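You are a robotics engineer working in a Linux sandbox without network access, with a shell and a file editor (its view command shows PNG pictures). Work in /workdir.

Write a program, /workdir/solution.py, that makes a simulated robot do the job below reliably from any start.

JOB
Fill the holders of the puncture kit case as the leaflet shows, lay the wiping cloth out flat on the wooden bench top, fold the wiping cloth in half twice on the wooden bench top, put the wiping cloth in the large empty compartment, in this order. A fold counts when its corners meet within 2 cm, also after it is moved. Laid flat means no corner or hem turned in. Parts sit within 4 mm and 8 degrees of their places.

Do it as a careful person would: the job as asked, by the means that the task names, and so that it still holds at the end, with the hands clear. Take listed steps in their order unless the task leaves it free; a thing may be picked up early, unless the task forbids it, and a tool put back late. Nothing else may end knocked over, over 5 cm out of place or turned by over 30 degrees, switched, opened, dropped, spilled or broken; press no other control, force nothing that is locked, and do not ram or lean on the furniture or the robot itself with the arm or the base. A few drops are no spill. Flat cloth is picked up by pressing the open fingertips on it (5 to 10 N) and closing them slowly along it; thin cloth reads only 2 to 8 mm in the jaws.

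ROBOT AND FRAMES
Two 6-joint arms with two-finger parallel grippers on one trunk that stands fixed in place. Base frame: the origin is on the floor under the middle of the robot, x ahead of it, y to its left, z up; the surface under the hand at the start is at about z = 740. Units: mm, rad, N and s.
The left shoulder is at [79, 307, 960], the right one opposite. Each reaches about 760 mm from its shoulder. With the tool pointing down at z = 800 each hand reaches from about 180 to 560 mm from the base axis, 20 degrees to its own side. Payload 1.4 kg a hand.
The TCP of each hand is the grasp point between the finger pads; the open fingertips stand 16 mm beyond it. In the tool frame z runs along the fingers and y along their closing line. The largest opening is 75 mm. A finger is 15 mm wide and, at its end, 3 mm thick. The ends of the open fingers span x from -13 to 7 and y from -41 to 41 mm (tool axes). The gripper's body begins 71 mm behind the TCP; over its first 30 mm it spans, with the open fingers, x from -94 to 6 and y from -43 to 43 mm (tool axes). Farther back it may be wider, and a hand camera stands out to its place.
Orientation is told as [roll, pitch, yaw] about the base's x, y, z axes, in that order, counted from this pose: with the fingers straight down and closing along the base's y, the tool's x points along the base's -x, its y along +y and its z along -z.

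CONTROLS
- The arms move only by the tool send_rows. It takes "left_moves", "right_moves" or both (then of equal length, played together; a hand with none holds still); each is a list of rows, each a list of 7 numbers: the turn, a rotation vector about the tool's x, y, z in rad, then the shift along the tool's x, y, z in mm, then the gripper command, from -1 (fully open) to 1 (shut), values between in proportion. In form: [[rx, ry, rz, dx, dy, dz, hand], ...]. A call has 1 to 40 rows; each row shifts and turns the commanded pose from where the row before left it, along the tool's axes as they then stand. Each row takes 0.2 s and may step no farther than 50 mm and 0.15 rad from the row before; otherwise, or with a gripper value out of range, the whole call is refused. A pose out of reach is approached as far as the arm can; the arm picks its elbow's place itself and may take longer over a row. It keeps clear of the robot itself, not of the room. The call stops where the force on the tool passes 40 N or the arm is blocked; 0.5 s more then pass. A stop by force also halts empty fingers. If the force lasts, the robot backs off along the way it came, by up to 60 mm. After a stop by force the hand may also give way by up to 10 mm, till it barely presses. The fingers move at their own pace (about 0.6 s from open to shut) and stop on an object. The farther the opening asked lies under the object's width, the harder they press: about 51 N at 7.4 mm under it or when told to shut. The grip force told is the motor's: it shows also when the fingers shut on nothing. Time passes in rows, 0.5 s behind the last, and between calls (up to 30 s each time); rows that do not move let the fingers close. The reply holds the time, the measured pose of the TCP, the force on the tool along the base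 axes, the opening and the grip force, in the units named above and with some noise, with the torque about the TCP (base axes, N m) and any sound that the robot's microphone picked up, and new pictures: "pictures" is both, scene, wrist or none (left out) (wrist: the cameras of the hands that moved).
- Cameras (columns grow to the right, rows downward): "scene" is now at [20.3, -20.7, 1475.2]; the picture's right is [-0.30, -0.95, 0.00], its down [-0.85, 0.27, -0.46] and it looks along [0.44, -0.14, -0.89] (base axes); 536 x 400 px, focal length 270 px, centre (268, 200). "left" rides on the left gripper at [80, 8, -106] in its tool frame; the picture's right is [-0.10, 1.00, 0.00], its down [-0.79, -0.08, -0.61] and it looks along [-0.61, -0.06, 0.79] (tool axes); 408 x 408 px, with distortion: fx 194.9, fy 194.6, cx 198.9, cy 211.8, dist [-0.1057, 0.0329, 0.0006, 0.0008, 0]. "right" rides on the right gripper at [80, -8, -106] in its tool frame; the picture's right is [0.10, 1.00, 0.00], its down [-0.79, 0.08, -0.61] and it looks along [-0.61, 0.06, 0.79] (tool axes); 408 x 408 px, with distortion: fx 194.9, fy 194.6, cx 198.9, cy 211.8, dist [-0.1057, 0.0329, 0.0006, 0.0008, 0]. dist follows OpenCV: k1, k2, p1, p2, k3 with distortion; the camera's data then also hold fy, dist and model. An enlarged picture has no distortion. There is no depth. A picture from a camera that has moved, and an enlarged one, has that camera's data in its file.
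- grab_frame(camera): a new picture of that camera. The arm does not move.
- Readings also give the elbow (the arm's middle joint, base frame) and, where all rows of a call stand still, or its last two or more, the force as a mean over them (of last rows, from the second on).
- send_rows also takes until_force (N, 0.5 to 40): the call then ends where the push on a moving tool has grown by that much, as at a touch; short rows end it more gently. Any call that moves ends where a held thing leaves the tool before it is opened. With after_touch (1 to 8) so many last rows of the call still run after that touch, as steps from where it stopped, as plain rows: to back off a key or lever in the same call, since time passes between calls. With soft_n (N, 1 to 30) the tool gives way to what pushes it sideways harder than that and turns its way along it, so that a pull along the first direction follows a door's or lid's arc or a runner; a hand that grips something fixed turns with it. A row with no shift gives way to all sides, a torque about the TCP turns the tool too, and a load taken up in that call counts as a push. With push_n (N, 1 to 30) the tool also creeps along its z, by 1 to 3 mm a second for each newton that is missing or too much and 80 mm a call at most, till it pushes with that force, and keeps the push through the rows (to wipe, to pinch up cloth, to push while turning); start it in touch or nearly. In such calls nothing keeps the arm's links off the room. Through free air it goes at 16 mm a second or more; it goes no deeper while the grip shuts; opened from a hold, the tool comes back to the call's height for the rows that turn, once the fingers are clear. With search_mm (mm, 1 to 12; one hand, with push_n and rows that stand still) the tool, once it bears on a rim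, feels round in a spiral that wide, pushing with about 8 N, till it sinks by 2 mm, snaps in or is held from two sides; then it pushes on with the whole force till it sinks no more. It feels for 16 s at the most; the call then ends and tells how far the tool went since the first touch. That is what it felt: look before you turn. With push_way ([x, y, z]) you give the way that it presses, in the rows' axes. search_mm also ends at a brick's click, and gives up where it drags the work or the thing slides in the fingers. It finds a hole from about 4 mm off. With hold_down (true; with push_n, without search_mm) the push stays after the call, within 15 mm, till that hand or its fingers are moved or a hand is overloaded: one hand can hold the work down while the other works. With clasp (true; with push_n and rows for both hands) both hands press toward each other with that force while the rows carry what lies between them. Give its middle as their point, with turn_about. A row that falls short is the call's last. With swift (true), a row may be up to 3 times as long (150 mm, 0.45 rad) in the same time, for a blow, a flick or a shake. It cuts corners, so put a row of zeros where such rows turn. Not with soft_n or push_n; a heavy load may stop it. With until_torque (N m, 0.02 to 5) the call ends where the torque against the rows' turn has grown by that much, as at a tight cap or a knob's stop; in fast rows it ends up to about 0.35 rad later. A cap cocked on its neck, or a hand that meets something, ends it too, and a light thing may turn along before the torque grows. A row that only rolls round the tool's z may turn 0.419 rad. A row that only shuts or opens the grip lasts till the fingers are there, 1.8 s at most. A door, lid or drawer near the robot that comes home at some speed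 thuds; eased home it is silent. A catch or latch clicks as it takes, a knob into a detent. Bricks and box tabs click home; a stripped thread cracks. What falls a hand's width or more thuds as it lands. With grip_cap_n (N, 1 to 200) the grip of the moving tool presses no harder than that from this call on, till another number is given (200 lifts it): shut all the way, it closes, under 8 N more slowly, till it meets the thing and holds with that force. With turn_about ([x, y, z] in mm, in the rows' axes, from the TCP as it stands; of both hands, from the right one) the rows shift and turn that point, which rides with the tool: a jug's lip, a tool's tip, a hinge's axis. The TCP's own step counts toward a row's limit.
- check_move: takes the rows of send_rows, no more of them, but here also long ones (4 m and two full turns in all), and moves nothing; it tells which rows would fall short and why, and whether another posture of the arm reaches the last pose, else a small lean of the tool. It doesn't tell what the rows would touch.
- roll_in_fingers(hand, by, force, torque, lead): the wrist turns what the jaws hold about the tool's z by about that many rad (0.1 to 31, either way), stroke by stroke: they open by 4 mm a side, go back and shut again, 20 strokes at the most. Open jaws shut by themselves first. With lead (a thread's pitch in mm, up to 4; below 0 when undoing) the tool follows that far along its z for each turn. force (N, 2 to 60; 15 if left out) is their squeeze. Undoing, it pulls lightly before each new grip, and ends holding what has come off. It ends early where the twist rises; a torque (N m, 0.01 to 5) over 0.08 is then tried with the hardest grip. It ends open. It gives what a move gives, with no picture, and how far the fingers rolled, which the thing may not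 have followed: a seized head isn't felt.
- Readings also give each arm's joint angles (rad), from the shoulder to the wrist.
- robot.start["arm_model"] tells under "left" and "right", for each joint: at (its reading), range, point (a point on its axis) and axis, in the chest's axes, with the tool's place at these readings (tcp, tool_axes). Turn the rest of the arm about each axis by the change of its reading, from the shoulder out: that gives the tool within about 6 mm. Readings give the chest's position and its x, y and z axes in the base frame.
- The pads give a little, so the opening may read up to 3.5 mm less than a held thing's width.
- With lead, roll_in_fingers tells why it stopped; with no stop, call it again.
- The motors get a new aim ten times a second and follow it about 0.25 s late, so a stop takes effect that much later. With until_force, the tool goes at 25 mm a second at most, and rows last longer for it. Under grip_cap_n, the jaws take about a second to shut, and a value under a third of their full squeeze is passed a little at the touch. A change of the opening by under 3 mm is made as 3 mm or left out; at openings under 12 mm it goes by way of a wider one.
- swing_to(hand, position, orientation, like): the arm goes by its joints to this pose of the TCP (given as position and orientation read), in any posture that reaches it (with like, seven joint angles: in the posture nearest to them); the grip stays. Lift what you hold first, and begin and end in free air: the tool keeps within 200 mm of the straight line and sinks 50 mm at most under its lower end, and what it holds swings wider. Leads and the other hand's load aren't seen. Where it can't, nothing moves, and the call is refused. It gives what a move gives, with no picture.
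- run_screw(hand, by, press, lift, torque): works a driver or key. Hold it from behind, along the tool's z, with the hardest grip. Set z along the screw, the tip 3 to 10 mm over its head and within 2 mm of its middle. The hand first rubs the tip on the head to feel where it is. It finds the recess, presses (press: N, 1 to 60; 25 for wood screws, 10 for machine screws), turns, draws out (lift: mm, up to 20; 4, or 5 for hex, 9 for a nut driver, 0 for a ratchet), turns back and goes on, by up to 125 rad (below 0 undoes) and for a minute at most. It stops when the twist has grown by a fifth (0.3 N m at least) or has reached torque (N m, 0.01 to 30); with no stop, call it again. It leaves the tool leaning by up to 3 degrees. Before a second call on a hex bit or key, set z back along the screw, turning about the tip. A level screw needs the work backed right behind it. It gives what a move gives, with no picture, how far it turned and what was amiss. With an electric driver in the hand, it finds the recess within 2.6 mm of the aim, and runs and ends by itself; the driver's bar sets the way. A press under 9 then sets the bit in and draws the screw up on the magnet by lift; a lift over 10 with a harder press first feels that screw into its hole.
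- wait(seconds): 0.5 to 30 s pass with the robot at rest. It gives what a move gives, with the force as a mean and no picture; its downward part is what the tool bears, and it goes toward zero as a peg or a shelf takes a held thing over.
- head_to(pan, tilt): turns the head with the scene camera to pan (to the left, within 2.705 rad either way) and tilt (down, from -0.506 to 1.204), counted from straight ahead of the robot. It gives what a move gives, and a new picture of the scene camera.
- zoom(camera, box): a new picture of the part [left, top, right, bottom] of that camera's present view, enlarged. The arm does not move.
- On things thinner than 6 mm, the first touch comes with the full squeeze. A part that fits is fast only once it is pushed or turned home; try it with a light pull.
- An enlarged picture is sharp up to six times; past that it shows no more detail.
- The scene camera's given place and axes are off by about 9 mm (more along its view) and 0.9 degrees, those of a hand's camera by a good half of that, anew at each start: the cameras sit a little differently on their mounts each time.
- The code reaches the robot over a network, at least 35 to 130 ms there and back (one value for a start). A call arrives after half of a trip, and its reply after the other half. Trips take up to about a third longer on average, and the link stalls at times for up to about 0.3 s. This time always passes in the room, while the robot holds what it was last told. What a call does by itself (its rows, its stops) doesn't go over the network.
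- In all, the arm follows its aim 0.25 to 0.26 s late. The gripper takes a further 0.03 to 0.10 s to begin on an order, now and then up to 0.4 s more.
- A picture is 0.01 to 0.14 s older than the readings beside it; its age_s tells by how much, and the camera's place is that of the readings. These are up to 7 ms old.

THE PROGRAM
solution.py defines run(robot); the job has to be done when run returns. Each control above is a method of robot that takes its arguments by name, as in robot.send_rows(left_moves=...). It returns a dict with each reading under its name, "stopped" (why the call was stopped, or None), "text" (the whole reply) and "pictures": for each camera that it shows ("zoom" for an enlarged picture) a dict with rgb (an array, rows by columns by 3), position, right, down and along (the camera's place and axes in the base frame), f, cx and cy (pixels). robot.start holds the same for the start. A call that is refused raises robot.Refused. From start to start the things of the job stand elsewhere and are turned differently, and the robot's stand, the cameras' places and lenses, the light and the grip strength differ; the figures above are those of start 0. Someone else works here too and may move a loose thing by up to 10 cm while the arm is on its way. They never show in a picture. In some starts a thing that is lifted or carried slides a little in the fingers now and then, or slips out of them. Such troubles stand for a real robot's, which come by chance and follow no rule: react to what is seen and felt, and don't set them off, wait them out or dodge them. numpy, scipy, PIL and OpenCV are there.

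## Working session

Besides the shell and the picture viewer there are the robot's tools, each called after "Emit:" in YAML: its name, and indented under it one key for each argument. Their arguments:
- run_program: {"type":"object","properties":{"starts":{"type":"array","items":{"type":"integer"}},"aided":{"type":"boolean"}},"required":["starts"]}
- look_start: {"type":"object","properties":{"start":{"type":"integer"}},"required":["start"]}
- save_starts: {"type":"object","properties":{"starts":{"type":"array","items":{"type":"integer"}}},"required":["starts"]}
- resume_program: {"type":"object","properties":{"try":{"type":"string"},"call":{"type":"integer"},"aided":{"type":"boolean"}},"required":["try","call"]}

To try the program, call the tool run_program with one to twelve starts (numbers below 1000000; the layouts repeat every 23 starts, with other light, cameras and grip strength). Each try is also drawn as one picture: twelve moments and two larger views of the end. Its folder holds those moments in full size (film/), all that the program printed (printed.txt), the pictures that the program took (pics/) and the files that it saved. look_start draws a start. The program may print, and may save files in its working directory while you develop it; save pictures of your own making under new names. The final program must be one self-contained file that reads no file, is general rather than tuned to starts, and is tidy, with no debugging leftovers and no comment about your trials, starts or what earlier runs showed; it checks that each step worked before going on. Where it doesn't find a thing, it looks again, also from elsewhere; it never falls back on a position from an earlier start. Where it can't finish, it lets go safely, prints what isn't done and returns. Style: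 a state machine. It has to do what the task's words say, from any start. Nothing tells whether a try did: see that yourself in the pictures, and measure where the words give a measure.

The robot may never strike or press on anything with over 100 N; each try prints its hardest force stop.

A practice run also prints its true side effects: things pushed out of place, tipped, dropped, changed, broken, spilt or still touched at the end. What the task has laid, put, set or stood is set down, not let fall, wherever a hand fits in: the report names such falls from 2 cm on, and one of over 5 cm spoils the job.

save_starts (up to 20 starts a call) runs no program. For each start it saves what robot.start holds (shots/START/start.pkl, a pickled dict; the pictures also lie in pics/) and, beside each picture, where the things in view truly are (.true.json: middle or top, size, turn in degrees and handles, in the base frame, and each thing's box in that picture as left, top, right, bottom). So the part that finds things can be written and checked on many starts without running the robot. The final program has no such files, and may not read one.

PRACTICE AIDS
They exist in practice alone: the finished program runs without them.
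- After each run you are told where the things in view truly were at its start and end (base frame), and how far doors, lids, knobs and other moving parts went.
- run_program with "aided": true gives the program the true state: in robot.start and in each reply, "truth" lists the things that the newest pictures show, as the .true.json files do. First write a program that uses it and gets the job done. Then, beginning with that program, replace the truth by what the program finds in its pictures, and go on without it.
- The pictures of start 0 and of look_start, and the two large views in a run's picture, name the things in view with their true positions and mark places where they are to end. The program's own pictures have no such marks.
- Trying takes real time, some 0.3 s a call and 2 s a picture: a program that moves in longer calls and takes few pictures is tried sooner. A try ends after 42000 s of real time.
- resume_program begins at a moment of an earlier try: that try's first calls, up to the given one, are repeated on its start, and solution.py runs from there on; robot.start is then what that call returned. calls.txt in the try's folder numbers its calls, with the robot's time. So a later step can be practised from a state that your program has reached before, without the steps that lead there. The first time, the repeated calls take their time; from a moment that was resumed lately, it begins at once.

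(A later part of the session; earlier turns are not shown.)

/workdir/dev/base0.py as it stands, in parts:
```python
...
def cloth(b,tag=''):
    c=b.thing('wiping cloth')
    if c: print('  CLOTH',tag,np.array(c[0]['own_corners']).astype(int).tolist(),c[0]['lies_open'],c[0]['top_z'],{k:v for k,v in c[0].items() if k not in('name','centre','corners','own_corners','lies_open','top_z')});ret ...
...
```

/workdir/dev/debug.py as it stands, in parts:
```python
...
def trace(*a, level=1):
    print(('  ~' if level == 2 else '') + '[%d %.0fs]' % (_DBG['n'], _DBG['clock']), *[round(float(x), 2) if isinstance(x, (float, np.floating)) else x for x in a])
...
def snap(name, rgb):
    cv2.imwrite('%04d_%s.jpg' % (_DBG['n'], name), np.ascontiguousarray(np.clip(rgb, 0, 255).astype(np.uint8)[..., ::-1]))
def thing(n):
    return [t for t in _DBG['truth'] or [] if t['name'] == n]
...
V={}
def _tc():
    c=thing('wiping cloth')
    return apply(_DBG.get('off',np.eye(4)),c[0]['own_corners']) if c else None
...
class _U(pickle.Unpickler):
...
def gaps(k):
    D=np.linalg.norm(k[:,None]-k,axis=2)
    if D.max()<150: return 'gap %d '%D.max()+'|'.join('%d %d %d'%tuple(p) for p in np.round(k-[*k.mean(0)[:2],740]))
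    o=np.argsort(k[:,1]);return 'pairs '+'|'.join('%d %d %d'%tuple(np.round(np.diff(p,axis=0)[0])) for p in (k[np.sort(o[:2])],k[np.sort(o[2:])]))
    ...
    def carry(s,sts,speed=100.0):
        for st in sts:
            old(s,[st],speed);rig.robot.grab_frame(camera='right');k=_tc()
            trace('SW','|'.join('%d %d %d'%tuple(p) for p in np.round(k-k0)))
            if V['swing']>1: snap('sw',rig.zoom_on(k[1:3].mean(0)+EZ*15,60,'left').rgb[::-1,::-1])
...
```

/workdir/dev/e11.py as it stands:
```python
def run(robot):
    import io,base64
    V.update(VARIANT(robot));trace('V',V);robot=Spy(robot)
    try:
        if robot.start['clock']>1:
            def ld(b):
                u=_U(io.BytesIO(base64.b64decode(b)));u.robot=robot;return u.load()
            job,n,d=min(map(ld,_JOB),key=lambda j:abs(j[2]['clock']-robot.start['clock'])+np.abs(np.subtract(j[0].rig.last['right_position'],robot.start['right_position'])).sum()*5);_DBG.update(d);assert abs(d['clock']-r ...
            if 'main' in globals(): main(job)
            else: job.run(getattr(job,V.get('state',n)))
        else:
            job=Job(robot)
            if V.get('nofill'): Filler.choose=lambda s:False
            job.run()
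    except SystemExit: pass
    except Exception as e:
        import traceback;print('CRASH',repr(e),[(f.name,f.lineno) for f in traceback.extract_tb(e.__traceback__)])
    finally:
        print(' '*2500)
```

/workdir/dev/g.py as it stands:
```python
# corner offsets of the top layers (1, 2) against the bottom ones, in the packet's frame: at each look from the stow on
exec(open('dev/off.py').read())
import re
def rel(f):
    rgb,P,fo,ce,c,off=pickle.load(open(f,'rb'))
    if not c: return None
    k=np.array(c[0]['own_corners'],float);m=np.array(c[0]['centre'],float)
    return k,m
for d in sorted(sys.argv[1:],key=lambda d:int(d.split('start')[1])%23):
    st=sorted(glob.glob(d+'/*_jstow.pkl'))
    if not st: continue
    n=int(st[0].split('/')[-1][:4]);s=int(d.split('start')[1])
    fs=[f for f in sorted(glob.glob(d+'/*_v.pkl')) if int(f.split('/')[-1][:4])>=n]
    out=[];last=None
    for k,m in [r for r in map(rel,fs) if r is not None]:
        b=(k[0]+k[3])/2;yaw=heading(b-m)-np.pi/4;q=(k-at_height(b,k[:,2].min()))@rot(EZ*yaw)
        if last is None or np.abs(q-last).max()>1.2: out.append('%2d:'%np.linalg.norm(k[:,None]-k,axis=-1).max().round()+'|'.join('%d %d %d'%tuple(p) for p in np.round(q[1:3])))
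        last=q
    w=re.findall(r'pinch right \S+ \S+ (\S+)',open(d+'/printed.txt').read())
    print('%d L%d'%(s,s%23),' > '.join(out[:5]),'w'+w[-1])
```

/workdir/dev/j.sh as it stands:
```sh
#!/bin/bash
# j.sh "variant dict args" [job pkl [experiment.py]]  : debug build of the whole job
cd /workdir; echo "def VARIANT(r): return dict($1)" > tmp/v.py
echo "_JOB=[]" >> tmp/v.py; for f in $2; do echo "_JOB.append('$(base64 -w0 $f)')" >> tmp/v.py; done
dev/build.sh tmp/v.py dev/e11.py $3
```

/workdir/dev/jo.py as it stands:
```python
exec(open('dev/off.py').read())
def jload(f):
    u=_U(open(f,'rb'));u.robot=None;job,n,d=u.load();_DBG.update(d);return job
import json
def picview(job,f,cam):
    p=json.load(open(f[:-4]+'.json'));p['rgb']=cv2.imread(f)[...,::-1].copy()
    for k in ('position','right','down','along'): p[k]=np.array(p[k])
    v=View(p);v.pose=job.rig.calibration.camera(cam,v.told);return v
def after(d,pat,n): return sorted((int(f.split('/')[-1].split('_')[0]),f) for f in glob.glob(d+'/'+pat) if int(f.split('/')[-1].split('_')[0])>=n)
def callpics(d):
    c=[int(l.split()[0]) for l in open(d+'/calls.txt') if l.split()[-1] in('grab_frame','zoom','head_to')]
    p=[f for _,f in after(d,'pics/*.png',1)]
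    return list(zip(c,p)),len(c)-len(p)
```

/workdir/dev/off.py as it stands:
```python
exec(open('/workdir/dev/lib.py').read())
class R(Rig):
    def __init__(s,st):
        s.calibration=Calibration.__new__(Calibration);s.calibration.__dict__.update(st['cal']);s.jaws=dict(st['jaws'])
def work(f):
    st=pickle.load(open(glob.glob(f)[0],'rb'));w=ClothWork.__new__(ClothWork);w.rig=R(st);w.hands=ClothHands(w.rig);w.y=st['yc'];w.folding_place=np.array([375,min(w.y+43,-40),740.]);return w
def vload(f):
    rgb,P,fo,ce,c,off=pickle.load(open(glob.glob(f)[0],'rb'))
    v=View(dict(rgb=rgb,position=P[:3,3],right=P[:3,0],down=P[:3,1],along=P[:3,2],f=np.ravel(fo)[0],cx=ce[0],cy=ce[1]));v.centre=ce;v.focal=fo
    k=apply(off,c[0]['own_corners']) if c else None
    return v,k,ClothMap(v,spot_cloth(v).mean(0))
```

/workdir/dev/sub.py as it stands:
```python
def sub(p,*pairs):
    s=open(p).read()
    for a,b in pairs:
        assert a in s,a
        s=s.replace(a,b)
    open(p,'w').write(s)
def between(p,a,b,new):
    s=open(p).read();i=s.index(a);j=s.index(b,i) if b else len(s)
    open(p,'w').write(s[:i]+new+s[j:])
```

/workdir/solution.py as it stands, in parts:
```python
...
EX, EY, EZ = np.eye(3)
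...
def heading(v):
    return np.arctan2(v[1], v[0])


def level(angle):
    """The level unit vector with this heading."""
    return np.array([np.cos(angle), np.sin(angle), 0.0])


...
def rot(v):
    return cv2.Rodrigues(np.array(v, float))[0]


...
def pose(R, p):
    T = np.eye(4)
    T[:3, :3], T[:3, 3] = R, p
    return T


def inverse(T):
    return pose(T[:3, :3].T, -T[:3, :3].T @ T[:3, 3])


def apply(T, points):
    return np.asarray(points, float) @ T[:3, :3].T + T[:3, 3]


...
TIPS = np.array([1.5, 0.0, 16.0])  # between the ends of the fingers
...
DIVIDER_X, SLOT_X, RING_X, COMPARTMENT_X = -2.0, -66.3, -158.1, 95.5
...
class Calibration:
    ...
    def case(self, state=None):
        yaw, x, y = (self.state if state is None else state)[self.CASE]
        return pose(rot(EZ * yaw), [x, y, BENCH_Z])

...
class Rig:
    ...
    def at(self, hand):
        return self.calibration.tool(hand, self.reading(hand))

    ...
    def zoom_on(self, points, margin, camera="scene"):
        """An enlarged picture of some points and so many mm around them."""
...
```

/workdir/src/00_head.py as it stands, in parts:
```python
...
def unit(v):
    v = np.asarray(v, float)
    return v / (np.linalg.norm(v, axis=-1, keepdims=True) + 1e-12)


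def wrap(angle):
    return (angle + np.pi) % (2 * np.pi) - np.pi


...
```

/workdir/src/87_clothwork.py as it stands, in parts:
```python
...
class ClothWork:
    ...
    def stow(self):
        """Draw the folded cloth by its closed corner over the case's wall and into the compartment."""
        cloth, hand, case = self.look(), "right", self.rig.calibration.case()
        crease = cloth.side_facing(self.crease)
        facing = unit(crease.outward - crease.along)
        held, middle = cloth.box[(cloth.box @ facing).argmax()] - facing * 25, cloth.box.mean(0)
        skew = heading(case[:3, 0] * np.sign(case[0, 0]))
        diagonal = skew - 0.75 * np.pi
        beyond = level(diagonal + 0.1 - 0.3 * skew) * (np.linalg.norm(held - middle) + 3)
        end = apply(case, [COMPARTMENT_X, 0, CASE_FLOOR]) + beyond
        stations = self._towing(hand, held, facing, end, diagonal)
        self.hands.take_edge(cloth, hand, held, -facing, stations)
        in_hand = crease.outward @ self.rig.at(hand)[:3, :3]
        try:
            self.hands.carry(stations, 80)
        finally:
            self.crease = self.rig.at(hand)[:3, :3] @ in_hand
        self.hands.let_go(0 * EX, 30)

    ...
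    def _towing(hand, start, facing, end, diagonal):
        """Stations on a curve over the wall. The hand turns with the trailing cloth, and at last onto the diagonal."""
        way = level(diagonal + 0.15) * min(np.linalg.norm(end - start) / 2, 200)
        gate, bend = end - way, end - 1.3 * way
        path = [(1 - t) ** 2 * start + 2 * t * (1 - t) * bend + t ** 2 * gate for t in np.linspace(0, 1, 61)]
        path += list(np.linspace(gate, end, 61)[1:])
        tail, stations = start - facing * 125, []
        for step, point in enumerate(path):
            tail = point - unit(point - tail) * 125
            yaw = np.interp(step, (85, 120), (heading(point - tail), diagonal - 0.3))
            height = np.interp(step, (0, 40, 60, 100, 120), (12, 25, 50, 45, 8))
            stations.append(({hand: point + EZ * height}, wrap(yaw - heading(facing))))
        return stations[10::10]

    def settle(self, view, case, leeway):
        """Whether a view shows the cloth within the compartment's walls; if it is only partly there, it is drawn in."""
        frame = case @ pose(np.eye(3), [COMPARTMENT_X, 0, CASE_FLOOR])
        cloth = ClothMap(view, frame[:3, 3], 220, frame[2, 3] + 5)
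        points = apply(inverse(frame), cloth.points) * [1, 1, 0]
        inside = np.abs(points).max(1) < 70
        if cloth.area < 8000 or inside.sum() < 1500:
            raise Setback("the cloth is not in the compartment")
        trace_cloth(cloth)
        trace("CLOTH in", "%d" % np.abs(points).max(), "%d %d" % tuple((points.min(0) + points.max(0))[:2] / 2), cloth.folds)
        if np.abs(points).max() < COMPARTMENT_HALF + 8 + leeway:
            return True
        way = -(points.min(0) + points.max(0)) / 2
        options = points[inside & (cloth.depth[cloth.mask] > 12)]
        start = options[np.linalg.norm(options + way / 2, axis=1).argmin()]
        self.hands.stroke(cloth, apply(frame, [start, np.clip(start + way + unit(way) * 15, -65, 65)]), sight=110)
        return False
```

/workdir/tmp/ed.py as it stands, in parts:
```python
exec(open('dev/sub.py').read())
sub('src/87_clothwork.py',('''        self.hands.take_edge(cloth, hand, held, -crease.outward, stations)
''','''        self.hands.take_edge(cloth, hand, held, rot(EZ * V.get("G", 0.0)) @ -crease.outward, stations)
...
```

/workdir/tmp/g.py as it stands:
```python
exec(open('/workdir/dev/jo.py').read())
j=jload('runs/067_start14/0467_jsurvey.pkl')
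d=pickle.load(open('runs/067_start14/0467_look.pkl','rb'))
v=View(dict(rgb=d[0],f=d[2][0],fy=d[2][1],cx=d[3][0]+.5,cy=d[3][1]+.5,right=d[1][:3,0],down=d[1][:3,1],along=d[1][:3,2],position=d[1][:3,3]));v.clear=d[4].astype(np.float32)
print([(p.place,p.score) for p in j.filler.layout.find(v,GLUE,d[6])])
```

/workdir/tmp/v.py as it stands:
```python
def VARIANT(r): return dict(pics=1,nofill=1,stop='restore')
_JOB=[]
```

```bash
cd /workdir && cat dev/u.py; python3 dev/u.py 150; python3 dev/g.py runs/112_start*
```

```text
# unaided results, transcribed: start: middle, corners
import numpy as np,sys
def show(s,v):
    m=np.array(v[:2],float);k=np.array(v[2:],float).reshape(4,3);b=(k[0]+k[3])/2;a=np.arctan2(*(b[:2]-m)[::-1])-np.pi/4
    R=np.array([[np.cos(a),-np.sin(a),0],[np.sin(a),np.cos(a),0],[0,0,1]]);q=(k-[b[0],b[1],k[:,2].min()])@R
    D=np.linalg.norm(k[:,None]-k,axis=-1);H=np.linalg.norm((k[:,None]-k)[...,:2],axis=-1)
    print('%d L%-2d all %.1f level %.1f partners %.1f '%(s,s%23,D.max(),H.max(),max(D[i,(i+1)%4] for i in range(4))),' | '.join('%3d %3d %2d'%tuple(p) for p in np.round(q[:3])))
for l in open('dev/u.txt'):
    v=list(map(int,l.split()))
    if v[0]>=int(sys.argv[1]): show(v[0],v[1:])
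150 L12 all 15.6 level 8.6 partners 15.6   -3   3  2 |  -5  -1 11 |   3   1 15
151 L13 all 9.9 level 5.4 partners 9.9    0   3  2 |   1   0  7 |   2   1  9
152 L14 all 18.0 level 5.4 partners 18.0    0   1  2 |  -4   1 15 |   0  -2 18
153 L15 all 16.9 level 10.3 partners 16.9   -1   2  2 |  -9   2 12 |  -2   3 16
154 L16 all 12.2 level 7.0 partners 11.2    1   1  2 |   0   6 10 |   1   3 10
155 L17 all 7.0 level 6.7 partners 6.5   -1   1  1 |  -3   4  2 |   1   3  5
156 L18 all 11.7 level 8.5 partners 9.8    0   0  2 |  -6   6  8 |  -2   3  8
157 L19 all 19.1 level 10.4 partners 19.1    0   2  1 |  -8   4 12 |   1   9 16
158 L20 all 6.7 level 5.4 partners 5.9   -1   2  1 |   0   0  4 |   4  -2  5
159 L21 all 16.3 level 12.8 partners 16.3   -1   2  2 | -11  -3 10 |  -1   5 15
160 L22 all 12.1 level 8.1 partners 11.4   -1   1  2 |  -4   5  9 |  -2   3 10
161 L0  all 14.8 level 13.9 partners 14.0    0   1  1 |  -3  13  5 |   0  11  7
162 L1  all 16.8 level 12.6 partners 15.9    0   0  1 |  -9   9 11 |   1   6 14
163 L2  all 21.9 level 18.4 partners 18.6   -1   1  2 | -15   8 12 |  -7  -4 14
164 L3  all 6.7 level 5.4 partners 5.4    0   0  2 |   1   5  4 |   2   0  5
165 L4  all 10.0 level 3.6 partners 10.0   -1   1  2 |  -1   0  9 |   1  -2 10
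166 L5  all 11.8 level 7.6 partners 11.2    0   1  2 |  -3   5  9 |   0   3 10
167 L6  all 22.7 level 21.9 partners 22.7   -1   3  2 |  -6   7  8 | -14  13  6
168 L7  all 12.9 level 12.7 partners 12.9   -4   5  2 |   4  -1  7 |   6   0  9
169 L8  all 11.2 level 4.5 partners 11.2    0   1  2 |  -1   3 10 |   2   1 11
170 L9  all 12.3 level 11.7 partners 10.7    0   1  2 |  -3  10  4 |  -3   8  5
171 L10 all 6.7 level 5.4 partners 5.8   -1   1  2 |  -2   4  4 |   0   2  5
172 L11 all 27.7 level 27.2 partners 27.7   -8   2  0 |   9   4 10 |   1  24  5
115 L0 11:-1 0 6|7 -1 8 >  9:-1 1 8|3 -1 9 w4.7
139 L1 18:-8 12 9|1 10 13 > 15:-8 4 12|0 0 15 w4.6
140 L2 18:-3 11 10|5 9 13 > 16:2 2 12|9 -4 13 > 17:2 3 12|11 -4 12 > 18:2 3 12|11 -5 12 w5.5
120 L5 16:-1 6 8|4 8 11 > 12:-3 6 9|-1 3 10 w3.2
145 L7 14:7 1 6|11 3 8 > 12:4 -2 7|6 -4 7 w3.8
124 L9 10:2 7 3|6 4 4 > 10:2 7 4|4 3 5 w4.1
126 L11 15:-4 7 11|3 4 14 > 19:-9 3 12|-5 -8 17 > 21:-9 3 12|-4 -13 17 > 24:-9 3 12|-6 -16 17 w2.9
129 L14 18:-9 1 10|5 9 14 > 17:-9 -6 11|2 2 16 w3.9
133 L18 14:-1 7 7|2 9 9 > 12:-3 6 9|-1 5 10 w3.1
134 L19 18:-7 1 12|7 5 15 > 15:-4 -2 12|3 -3 15 w5.4
```

```bash
cd /workdir && cat dev/build.sh; grep -n "^def \|^class " dev/trace.py dev/dbg.py 2>/dev/null; grep -n -A12 "^def tc\|^def trace_views\|^def trace_cloth" dev/*.py | cut -c1-220 | head -60; cat dev/mont.py dev/sub.py
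```

```text
#!/bin/bash
# usage: build.sh [experiment.py]  (debug build)
cd /workdir; cat src/*.py dev/debug.py $@ > solution.py; python3 -m py_compile solution.py
dev/debug.py:40:def trace_cloth(m):
dev/debug.py-41-    k=_tc();c=thing('wiping cloth')
dev/debug.py-42-    trace('CLOTH',m.area//1000,'u',round(m.unevenness,1),'' if k is None else '%.2f top %d '%(c[0]['lies_open'],c[0]['top_z']-740)+('|'.join('%d %d %d'%tuple(p) for p in k-[0,0,740]) if m.area>66000 else 
dev/debug.py-43-    if V.get('fold') and k is not None and m.area<60000: trace('CLOTH',gaps(k))
dev/debug.py-44-    snap('top',m.rgb[::-1,::-1][110:-110,110:-110])
dev/debug.py-45-    v=m.view;dump('v',(v.rgb.astype(np.uint8),v.pose,v.focal,v.centre,c,_DBG.get('off')))
dev/debug.py-46-def trace_map(m,p):
dev/debug.py-47-    im=m.rgb.copy();q=(p-m.grid[0,0]).astype(int);cv2.circle(im,(int(q[1]),int(q[0])),3,(0,255,0),1);snap('map',im[::-1,::-1])
dev/debug.py-48-def trace_hand(rig,h,T=None):
dev/debug.py-49-    if V.get('mid') and rig.jaws[h]>35 and T is not None:
dev/debug.py-50-        v=rig.look(h);k=_tc();t=apply(rig.at(h),TIPS);dump('press',(v.rgb.astype(np.uint8),v.pose,v.focal,v.centre,k,t));trace('CLOTH',h[0]+'(%d %d %d)'%tuple(np.round(t-apply(T,TIPS))))
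dev/debug.py-51-    if V.get('pics'): snap('hand',rig.zoom(h,[120,140,280,300]).rgb)
dev/debug.py-52-def trace_hang(rig):
--
dev/debug.py:99:def tc(rig,tag,cam='right'):
dev/debug.py-100-    if _tc() is None: return
dev/debug.py-101-    rig.robot.grab_frame(camera=cam);trace('CLOTH',tag,gaps(_tc()))
dev/debug.py-102-def gaps(k):
dev/debug.py-103-    D=np.linalg.norm(k[:,None]-k,axis=2)
dev/debug.py-104-    if D.max()<150: return 'gap %d '%D.max()+'|'.join('%d %d %d'%tuple(p) for p in np.round(k-[*k.mean(0)[:2],740]))
dev/debug.py-105-    o=np.argsort(k[:,1]);return 'pairs '+'|'.join('%d %d %d'%tuple(np.round(np.diff(p,axis=0)[0])) for p in (k[np.sort(o[:2])],k[np.sort(o[2:])]))
dev/debug.py-106-def trace_wide(rig,h):
dev/debug.py-107-    if V.get('pics'): snap('hand',rig.look(h).rgb)
dev/debug.py:108:def trace_views(rig,tag,h='right'):
dev/debug.py-109-    if _tc() is None: return
dev/debug.py-110-    v=rig.look(h);t=apply(rig.at(h),TIPS);s=rig.zoom_on(t+[50,-60,0],130)
dev/debug.py-111-    dump(tag,([(w.rgb.astype(np.uint8),w.pose,w.focal,w.centre,w.dist,w.clear>0) for w in (v,s)],_tc(),rig.at(h)))
dev/debug.py-112-    trace('CLOTH',tag,gaps(_tc()))
dev/debug.py-113-def trace_swing(w,cloth,start):
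dev/debug.py-114-    rig=w.rig
dev/debug.py-115-    if _tc() is None: return
dev/debug.py-116-    trace('CLOTH held %d %d'%tuple((start-cloth.box[0])[:2]))
dev/debug.py-117-    if not V.get('swing'): return
dev/debug.py-118-    k0=_tc()[0];old=ClothHands.carry
dev/debug.py-119-    if V['swing']>1:
dev/debug.py-120-        rig.jaws['left']=75.0;rig.travel('left',tips_pose([k0[0]+25,k0[1]+130,790],-1.75,0.5));rig.look('left')
--
dev/e10.py:7:def tc(rig,tag,cam='right'):
dev/e10.py-8-    rig.robot.grab_frame(camera=cam);trace('CLOTH',tag,'|'.join('%d %d %d'%tuple(p) for p in _tc()-[0,0,740]),thing('wiping cloth')[0]['top_z'])
import sys,cv2,numpy as np,glob
# mont.py size cols crop files...
size,cols=int(sys.argv[1]),int(sys.argv[2]);crop=eval(sys.argv[3]);ims=[]
for f in sys.argv[4:]:
    im=cv2.imread(f)
    if crop: im=im[crop[1]:crop[3],crop[0]:crop[2]]
    im=cv2.resize(im,(size,size),interpolation=cv2.INTER_CUBIC)
    t=f.split('start')[-1].replace('/pics','')[:-4]
    cv2.putText(im,t,(3,14),0,0.45,(0,0,0),3);cv2.putText(im,t,(3,14),0,0.45,(0,255,255),1);ims.append(im)
while len(ims)%cols: ims.append(0*ims[0])
cv2.imwrite('tmp/m.png',np.vstack([np.hstack(ims[i:i+cols]) for i in range(0,len(ims),cols)]))
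def sub(p,*pairs):
    s=open(p).read()
    for a,b in pairs:
        assert a in s,a
        s=s.replace(a,b)
    open(p,'w').write(s)
def between(p,a,b,new):
    s=open(p).read();i=s.index(a);j=s.index(b,i) if b else len(s)
    open(p,'w').write(s[:i]+new+s[j:])
```

```bash
cd /workdir && python3 - <<'E'
exec(open('dev/sub.py').read())
sub('src/87_clothwork.py',
 ("diagonal + 0.1 - 0.3 * skew) * (np.linalg.norm(held - middle) + 3)","diagonal + V.get(\"L\", 0.1) - 0.3 * skew) * (np.linalg.norm(held - middle) + V.get(\"E\", 3))"),
 ("level(diagonal + 0.15)","level(diagonal + V.get(\"W\", 0.15))"),
 ("diagonal - 0.3))","diagonal - V.get(\"Y\", 0.3)))"),
 ("            self.hands.carry(stations, 80)\n        finally","            stations = trace_tow(self, stations, case)\n            self.hands.carry(stations, 80)\n        finally"))
E
sed -i 's/            stations = trace_tow(self, stations, case)/            trace_tow(self, stations, case)/' src/87_clothwork.py
cat >> dev/debug.py <<'E'
def trace_tow(w,stations,case):
    if not V.get('tow'): return
    rig=w.rig;fr=pose(rot(EZ*heading(case[:3,0]*np.sign(case[0,0]))),apply(case,[COMPARTMENT_X,0,0]));n=0
    for k in V['tow']:
        w.hands.carry(stations[:k-n],80);del stations[:k-n];n=k
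        v=rig.zoom_on(fr[:3,3]+[0,40,0],150);snap('tow',v.rgb);c=thing('wiping cloth')
        if c:
            q=apply(inverse(fr),_tc());m=apply(inverse(fr),np.array(c[0]['centre'],float));t=apply(inverse(fr),apply(rig.at('right'),TIPS))
            trace('CLOTH tow',k,'tip %d %d %d mid %d %d turn %d top %d'%(*t,*m[:2],np.degrees(heading(q.mean(0)-t))-45,c[0]['top_z']-740),gaps(_tc()))
E
dev/j.sh "pics=1,nofill=1,stop='restore',tow=(6,8,9,10,11,12)" "$(ls runs/120_start*/*jstow.pkl)"; cat dev/k.py; ls -la solution.py
```

```text
# compact cloth log
import sys,re
for d in sys.argv[1:]:
    out=[];last=None
    for l in open(d+'/printed.txt'):
        m=re.match(r'\[(\d+) \d+s\] (.*)',l.strip())
        if l.startswith(('CRASH','Not done','The kit')): out.append(l.strip()[:300])
        if not m: continue
        n,t=m.groups()
        if t.startswith('SETBACK'): out.append(n+' !'+t[8:70])
        elif t.startswith('STATE') and t[6:] in('fold_once','fold_twice','stow','reopen'): out.append('\n  @'+n+t[5:])
        elif t.startswith('stroke'): out.append('S'+t[7]+'/'.join(t.split()[2:4]))
        elif t.startswith('pinch') and not 1.6<float(t.split()[-1])<3: out.append('w'+t.split()[-1])
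        elif t.startswith('CLOTH'):
            t=t[6:];m=re.match(r'(\d+) u (\S+)',t)
            if m:
                if (m[1],m[2])!=last: out.append('[%s %sk u%s]'%(n,m[1],m[2]) if int(m[1])>60 else '[%s %sk]'%(n,m[1]))
                last=m[1],m[2]
            elif t.startswith('lay '): out.append('L')
            elif t.startswith(('hang','laid','gripped','smooth','stretch')): pass
            else: out.append(t)
    print(d.split('start')[1]+':',' '.join(out))
-rw-r--r-- 1 agent agent 1079004 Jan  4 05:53 solution.py
```

Emit:
resume_program:
  try: "120_start167"
  call: 196
  aided: true

```text
start 167: the program ran to its end; ended at 292 s after 39 calls; force stops 0; side effects: none; picture: runs/121_start167/film.png
truly, at the start (base frame, mm): puncture kit case middle [453.0, -196.0, 751.0], turned -105.0 degrees; tyre lever middle [475.0, 170.0, 754.0], turned -110.0 degrees; tyre lever middle [439.0, 48.0, 755.0], turned -89.0 degrees; gas cartridge middle [438.0, 92.0, 760.0], turned -89.0 degrees; gas cartridge middle [484.0, -6.0, 760.0], turned -105.0 degrees; patch tin middle [310.0, 6.0, 760.0], turned -89.0 degrees; spoke key middle [308.0, 76.0, 757.0], turned -89.0 degrees; glue bottle middle [342.0, 152.0, 775.0], turned -35.0 degrees; wiping cloth middle [689.0, 132.0, 756.0], its own corners [[745.0, 161.0, 741.0], [758.0, 89.0, 741.0], [627.0, 53.0, 743.0], [675.0, 258.0, 741.0]], 32% lying open; wooden bench top top [640.0, -350.0, 740.0], turned -90.0 degrees; large empty compartment top [546.0, -220.0, 744.0], turned -105.0 degrees; torch middle [489.0, 644.0, 970.0], turned 1.0 degrees; puncture parts board middle [378.0, 69.0, 746.0], turned -89.0 degrees
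truly, at the end (base frame, mm): puncture kit case middle [396.0, -615.0, 751.0], turned -105.0 degrees; tyre lever middle [475.0, 170.0, 754.0], turned -110.0 degrees; tyre lever middle [439.0, 48.0, 755.0], turned -89.0 degrees; gas cartridge middle [438.0, 92.0, 760.0], turned -89.0 degrees; gas cartridge middle [484.0, -6.0, 760.0], turned -105.0 degrees; patch tin middle [310.0, 6.0, 760.0], turned -89.0 degrees; spoke key middle [308.0, 76.0, 757.0], turned -89.0 degrees; glue bottle middle [342.0, 152.0, 775.0], turned -35.0 degrees; wiping cloth middle [497.0, -660.0, 751.0], its own corners [[570.0, -610.0, 746.0], [568.0, -606.0, 754.0], [570.0, -606.0, 756.0], [572.0, -615.0, 745.0]], 24% lying open; wooden bench top top [640.0, -350.0, 740.0], turned -90.0 degrees; large empty compartment top [489.0, -639.0, 744.0], turned -105.0 degrees; torch middle [489.0, 644.0, 970.0], turned 1.0 degrees
```

```bash
cd /workdir && grep "CLOTH\|SETB" runs/121_start167/printed.txt | cut -c1-150; python3 dev/mont.py 400 3 None runs/121_start167/*_tow.jpg
```

```text
[203 256s] CLOTH 19 u 16.5 0.26 top 19 
[203 256s] CLOTH gap 17 -1 -1 3|-1 3 8|3 6 11|-1 -8 1
[214 275s] CLOTH tow 6 tip 71 100 47 mid 57 168 turn 57 top 63 gap 16 0 -1 3|-3 2 8|-2 5 11|5 -6 1
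[216 276s] CLOTH tow 8 tip 41 46 61 mid 58 116 turn 30 top 75 gap 15 0 -1 2|-2 4 8|0 5 10|2 -7 1
[218 278s] CLOTH tow 9 tip 13 18 45 mid 46 83 turn 18 top 61 gap 14 0 -2 2|-1 4 4|1 6 6|1 -8 1
[220 279s] CLOTH tow 10 tip -2 -8 51 mid 35 45 turn 11 top 66 gap 17 0 -2 25|-2 4 33|0 5 35|1 -6 22
[222 280s] CLOTH tow 11 tip -20 -36 41 mid 23 10 turn 3 top 55 gap 15 0 -1 6|-1 4 14|1 4 16|0 -7 5
[224 281s] CLOTH tow 12 tip -41 -60 13 mid 7 -14 turn 0 top 29 gap 14 0 -1 6|-2 4 14|0 3 16|1 -6 5
[230 287s] CLOTH 13 u 18.2 0.24 top 31 
[230 287s] CLOTH gap 14 0 -1 6|-2 3 14|0 3 16|2 -6 5
[230 287s] CLOTH sides 263 18 91 273
[230 287s] CLOTH in 91 9 -18 0
[234 292s] CLOTH 8 u 19.7 0.24 top 31 
[234 292s] CLOTH gap 14 0 -1 6|-2 3 14|0 3 16|2 -6 5
```

View /workdir/tmp/m.png

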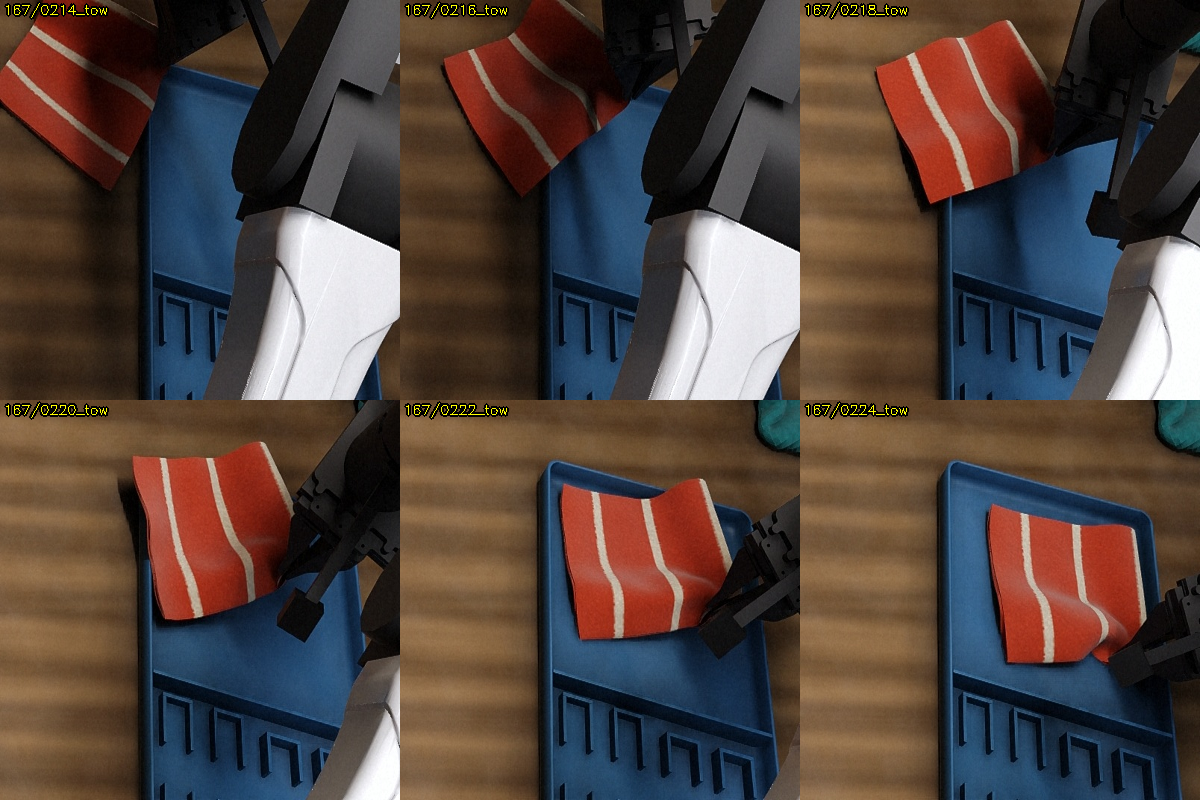

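```bash
cd /workdir && dev/j.sh "pics=1,nofill=1,stop='restore',tow=(6,8,9,10,11,12),Y=-0.15" "$(ls runs/120_start*/*jstow.pkl)"
```

```text
(no output)
```

Emit:
resume_program:
  try: "120_start167"
  call: 196
  aided: true

```text
start 167: the program ran to its end; ended at 292 s after 39 calls; force stops 0; side effects: none; picture: runs/122_start167/film.png
truly, at the start (base frame, mm): puncture kit case middle [453.0, -196.0, 751.0], turned -105.0 degrees; tyre lever middle [475.0, 170.0, 754.0], turned -110.0 degrees; tyre lever middle [439.0, 48.0, 755.0], turned -89.0 degrees; gas cartridge middle [438.0, 92.0, 760.0], turned -89.0 degrees; gas cartridge middle [484.0, -6.0, 760.0], turned -105.0 degrees; patch tin middle [310.0, 6.0, 760.0], turned -89.0 degrees; spoke key middle [308.0, 76.0, 757.0], turned -89.0 degrees; glue bottle middle [342.0, 152.0, 775.0], turned -35.0 degrees; wiping cloth middle [689.0, 132.0, 756.0], its own corners [[745.0, 161.0, 741.0], [758.0, 89.0, 741.0], [627.0, 53.0, 743.0], [675.0, 258.0, 741.0]], 32% lying open; wooden bench top top [640.0, -350.0, 740.0], turned -90.0 degrees; large empty compartment top [546.0, -220.0, 744.0], turned -105.0 degrees; torch middle [489.0, 644.0, 970.0], turned 1.0 degrees; puncture parts board middle [378.0, 69.0, 746.0], turned -89.0 degrees
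truly, at the end (base frame, mm): puncture kit case middle [396.0, -615.0, 751.0], turned -105.0 degrees; tyre lever middle [475.0, 170.0, 754.0], turned -110.0 degrees; tyre lever middle [439.0, 48.0, 755.0], turned -89.0 degrees; gas cartridge middle [438.0, 92.0, 760.0], turned -89.0 degrees; gas cartridge middle [484.0, -6.0, 760.0], turned -105.0 degrees; patch tin middle [310.0, 6.0, 760.0], turned -89.0 degrees; spoke key middle [308.0, 76.0, 757.0], turned -89.0 degrees; glue bottle middle [342.0, 152.0, 775.0], turned -35.0 degrees; wiping cloth middle [501.0, -656.0, 750.0], its own corners [[577.0, -607.0, 746.0], [576.0, -602.0, 752.0], [578.0, -602.0, 755.0], [579.0, -613.0, 745.0]], 26% lying open; wooden bench top top [640.0, -350.0, 740.0], turned -90.0 degrees; large empty compartment top [489.0, -639.0, 744.0], turned -105.0 degrees; torch middle [489.0, 644.0, 970.0], turned 1.0 degrees
```

```bash
cd /workdir && d=$(ls -d runs/122_*); grep "CLOTH [tgi]\|SETB" $d/printed.txt | cut -c1-150; python3 dev/mont.py 300 4 None $(ls $d/*_tow.jpg | tail -3) $(ls $d/*_top.jpg | tail -2 | head -1)
```

```text
[203 257s] CLOTH gap 17 -1 -1 3|-1 3 8|3 6 11|-1 -8 1
[214 275s] CLOTH tow 6 tip 70 100 44 mid 55 169 turn 57 top 60 gap 16 0 -1 3|-3 2 8|-2 4 11|5 -6 1
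[216 276s] CLOTH tow 8 tip 41 46 63 mid 61 113 turn 28 top 78 gap 16 0 -1 2|-2 3 8|0 5 11|2 -8 1
[218 278s] CLOTH tow 9 tip 14 18 46 mid 51 83 turn 14 top 61 gap 14 0 -1 1|-1 5 4|1 5 6|1 -9 1
[220 279s] CLOTH tow 10 tip -4 -9 49 mid 37 45 turn 9 top 64 gap 15 0 -1 25|-2 4 32|0 4 34|3 -6 22
[222 280s] CLOTH tow 11 tip -22 -33 32 mid 27 21 turn 2 top 48 gap 15 0 -1 7|-2 4 13|0 4 15|2 -8 5
[224 281s] CLOTH tow 12 tip -42 -61 16 mid 11 -9 turn 0 top 29 gap 14 0 -1 6|-1 4 13|0 3 15|2 -7 5
[230 288s] CLOTH gap 14 -1 -1 6|-1 4 12|1 4 15|1 -7 5
[230 288s] CLOTH in 97 20 -11 0
[234 292s] CLOTH gap 14 -1 -1 6|-1 4 12|1 4 15|1 -7 5
```

View /workdir/tmp/m.png

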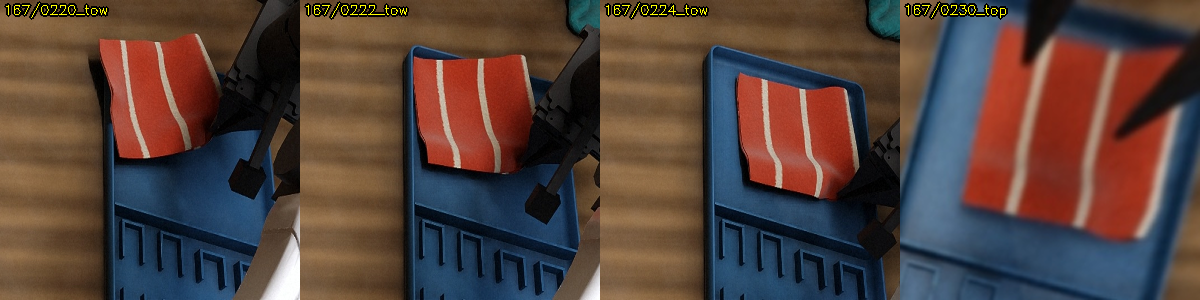

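```bash
cd /workdir && python3 - <<'E'
exec(open('dev/sub.py').read())
between('src/87_clothwork.py','        """Stations on a curve over the wall.','    def settle','''        """Stations on a curve over the wall that ends along the diagonal. The hand turns with the trailing cloth."""
        way = level(diagonal + V.get("W", 0.15)) * min(np.linalg.norm(end - start) / 2, 200)
        gate, bend = end - way, end - 1.3 * way
        path = [(1 - t) ** 2 * start + 2 * t * (1 - t) * bend + t ** 2 * gate for t in np.linspace(0, 1, 61)]
        path += list(np.linspace(gate, end, 61)[1:])
        tail, stations = start - facing * 95, []
        for step, point in enumerate(path):
            tail = point - unit(point - tail) * 95
            height = np.interp(step, (0, 40, 60, 100, 120), (12, 25, 50, 45, 8))
            stations.append(({hand: point + EZ * height}, wrap(heading(point - tail) - heading(facing))))
        return stations[10::10]

''')
sub('src/87_clothwork.py',('V.get("L", 0.1) - 0.3 * skew)','V.get("L", 0.1))'))
E
dev/j.sh "pics=1,nofill=1,stop='restore',tow=(12,)"
```

```text
(no output)
```

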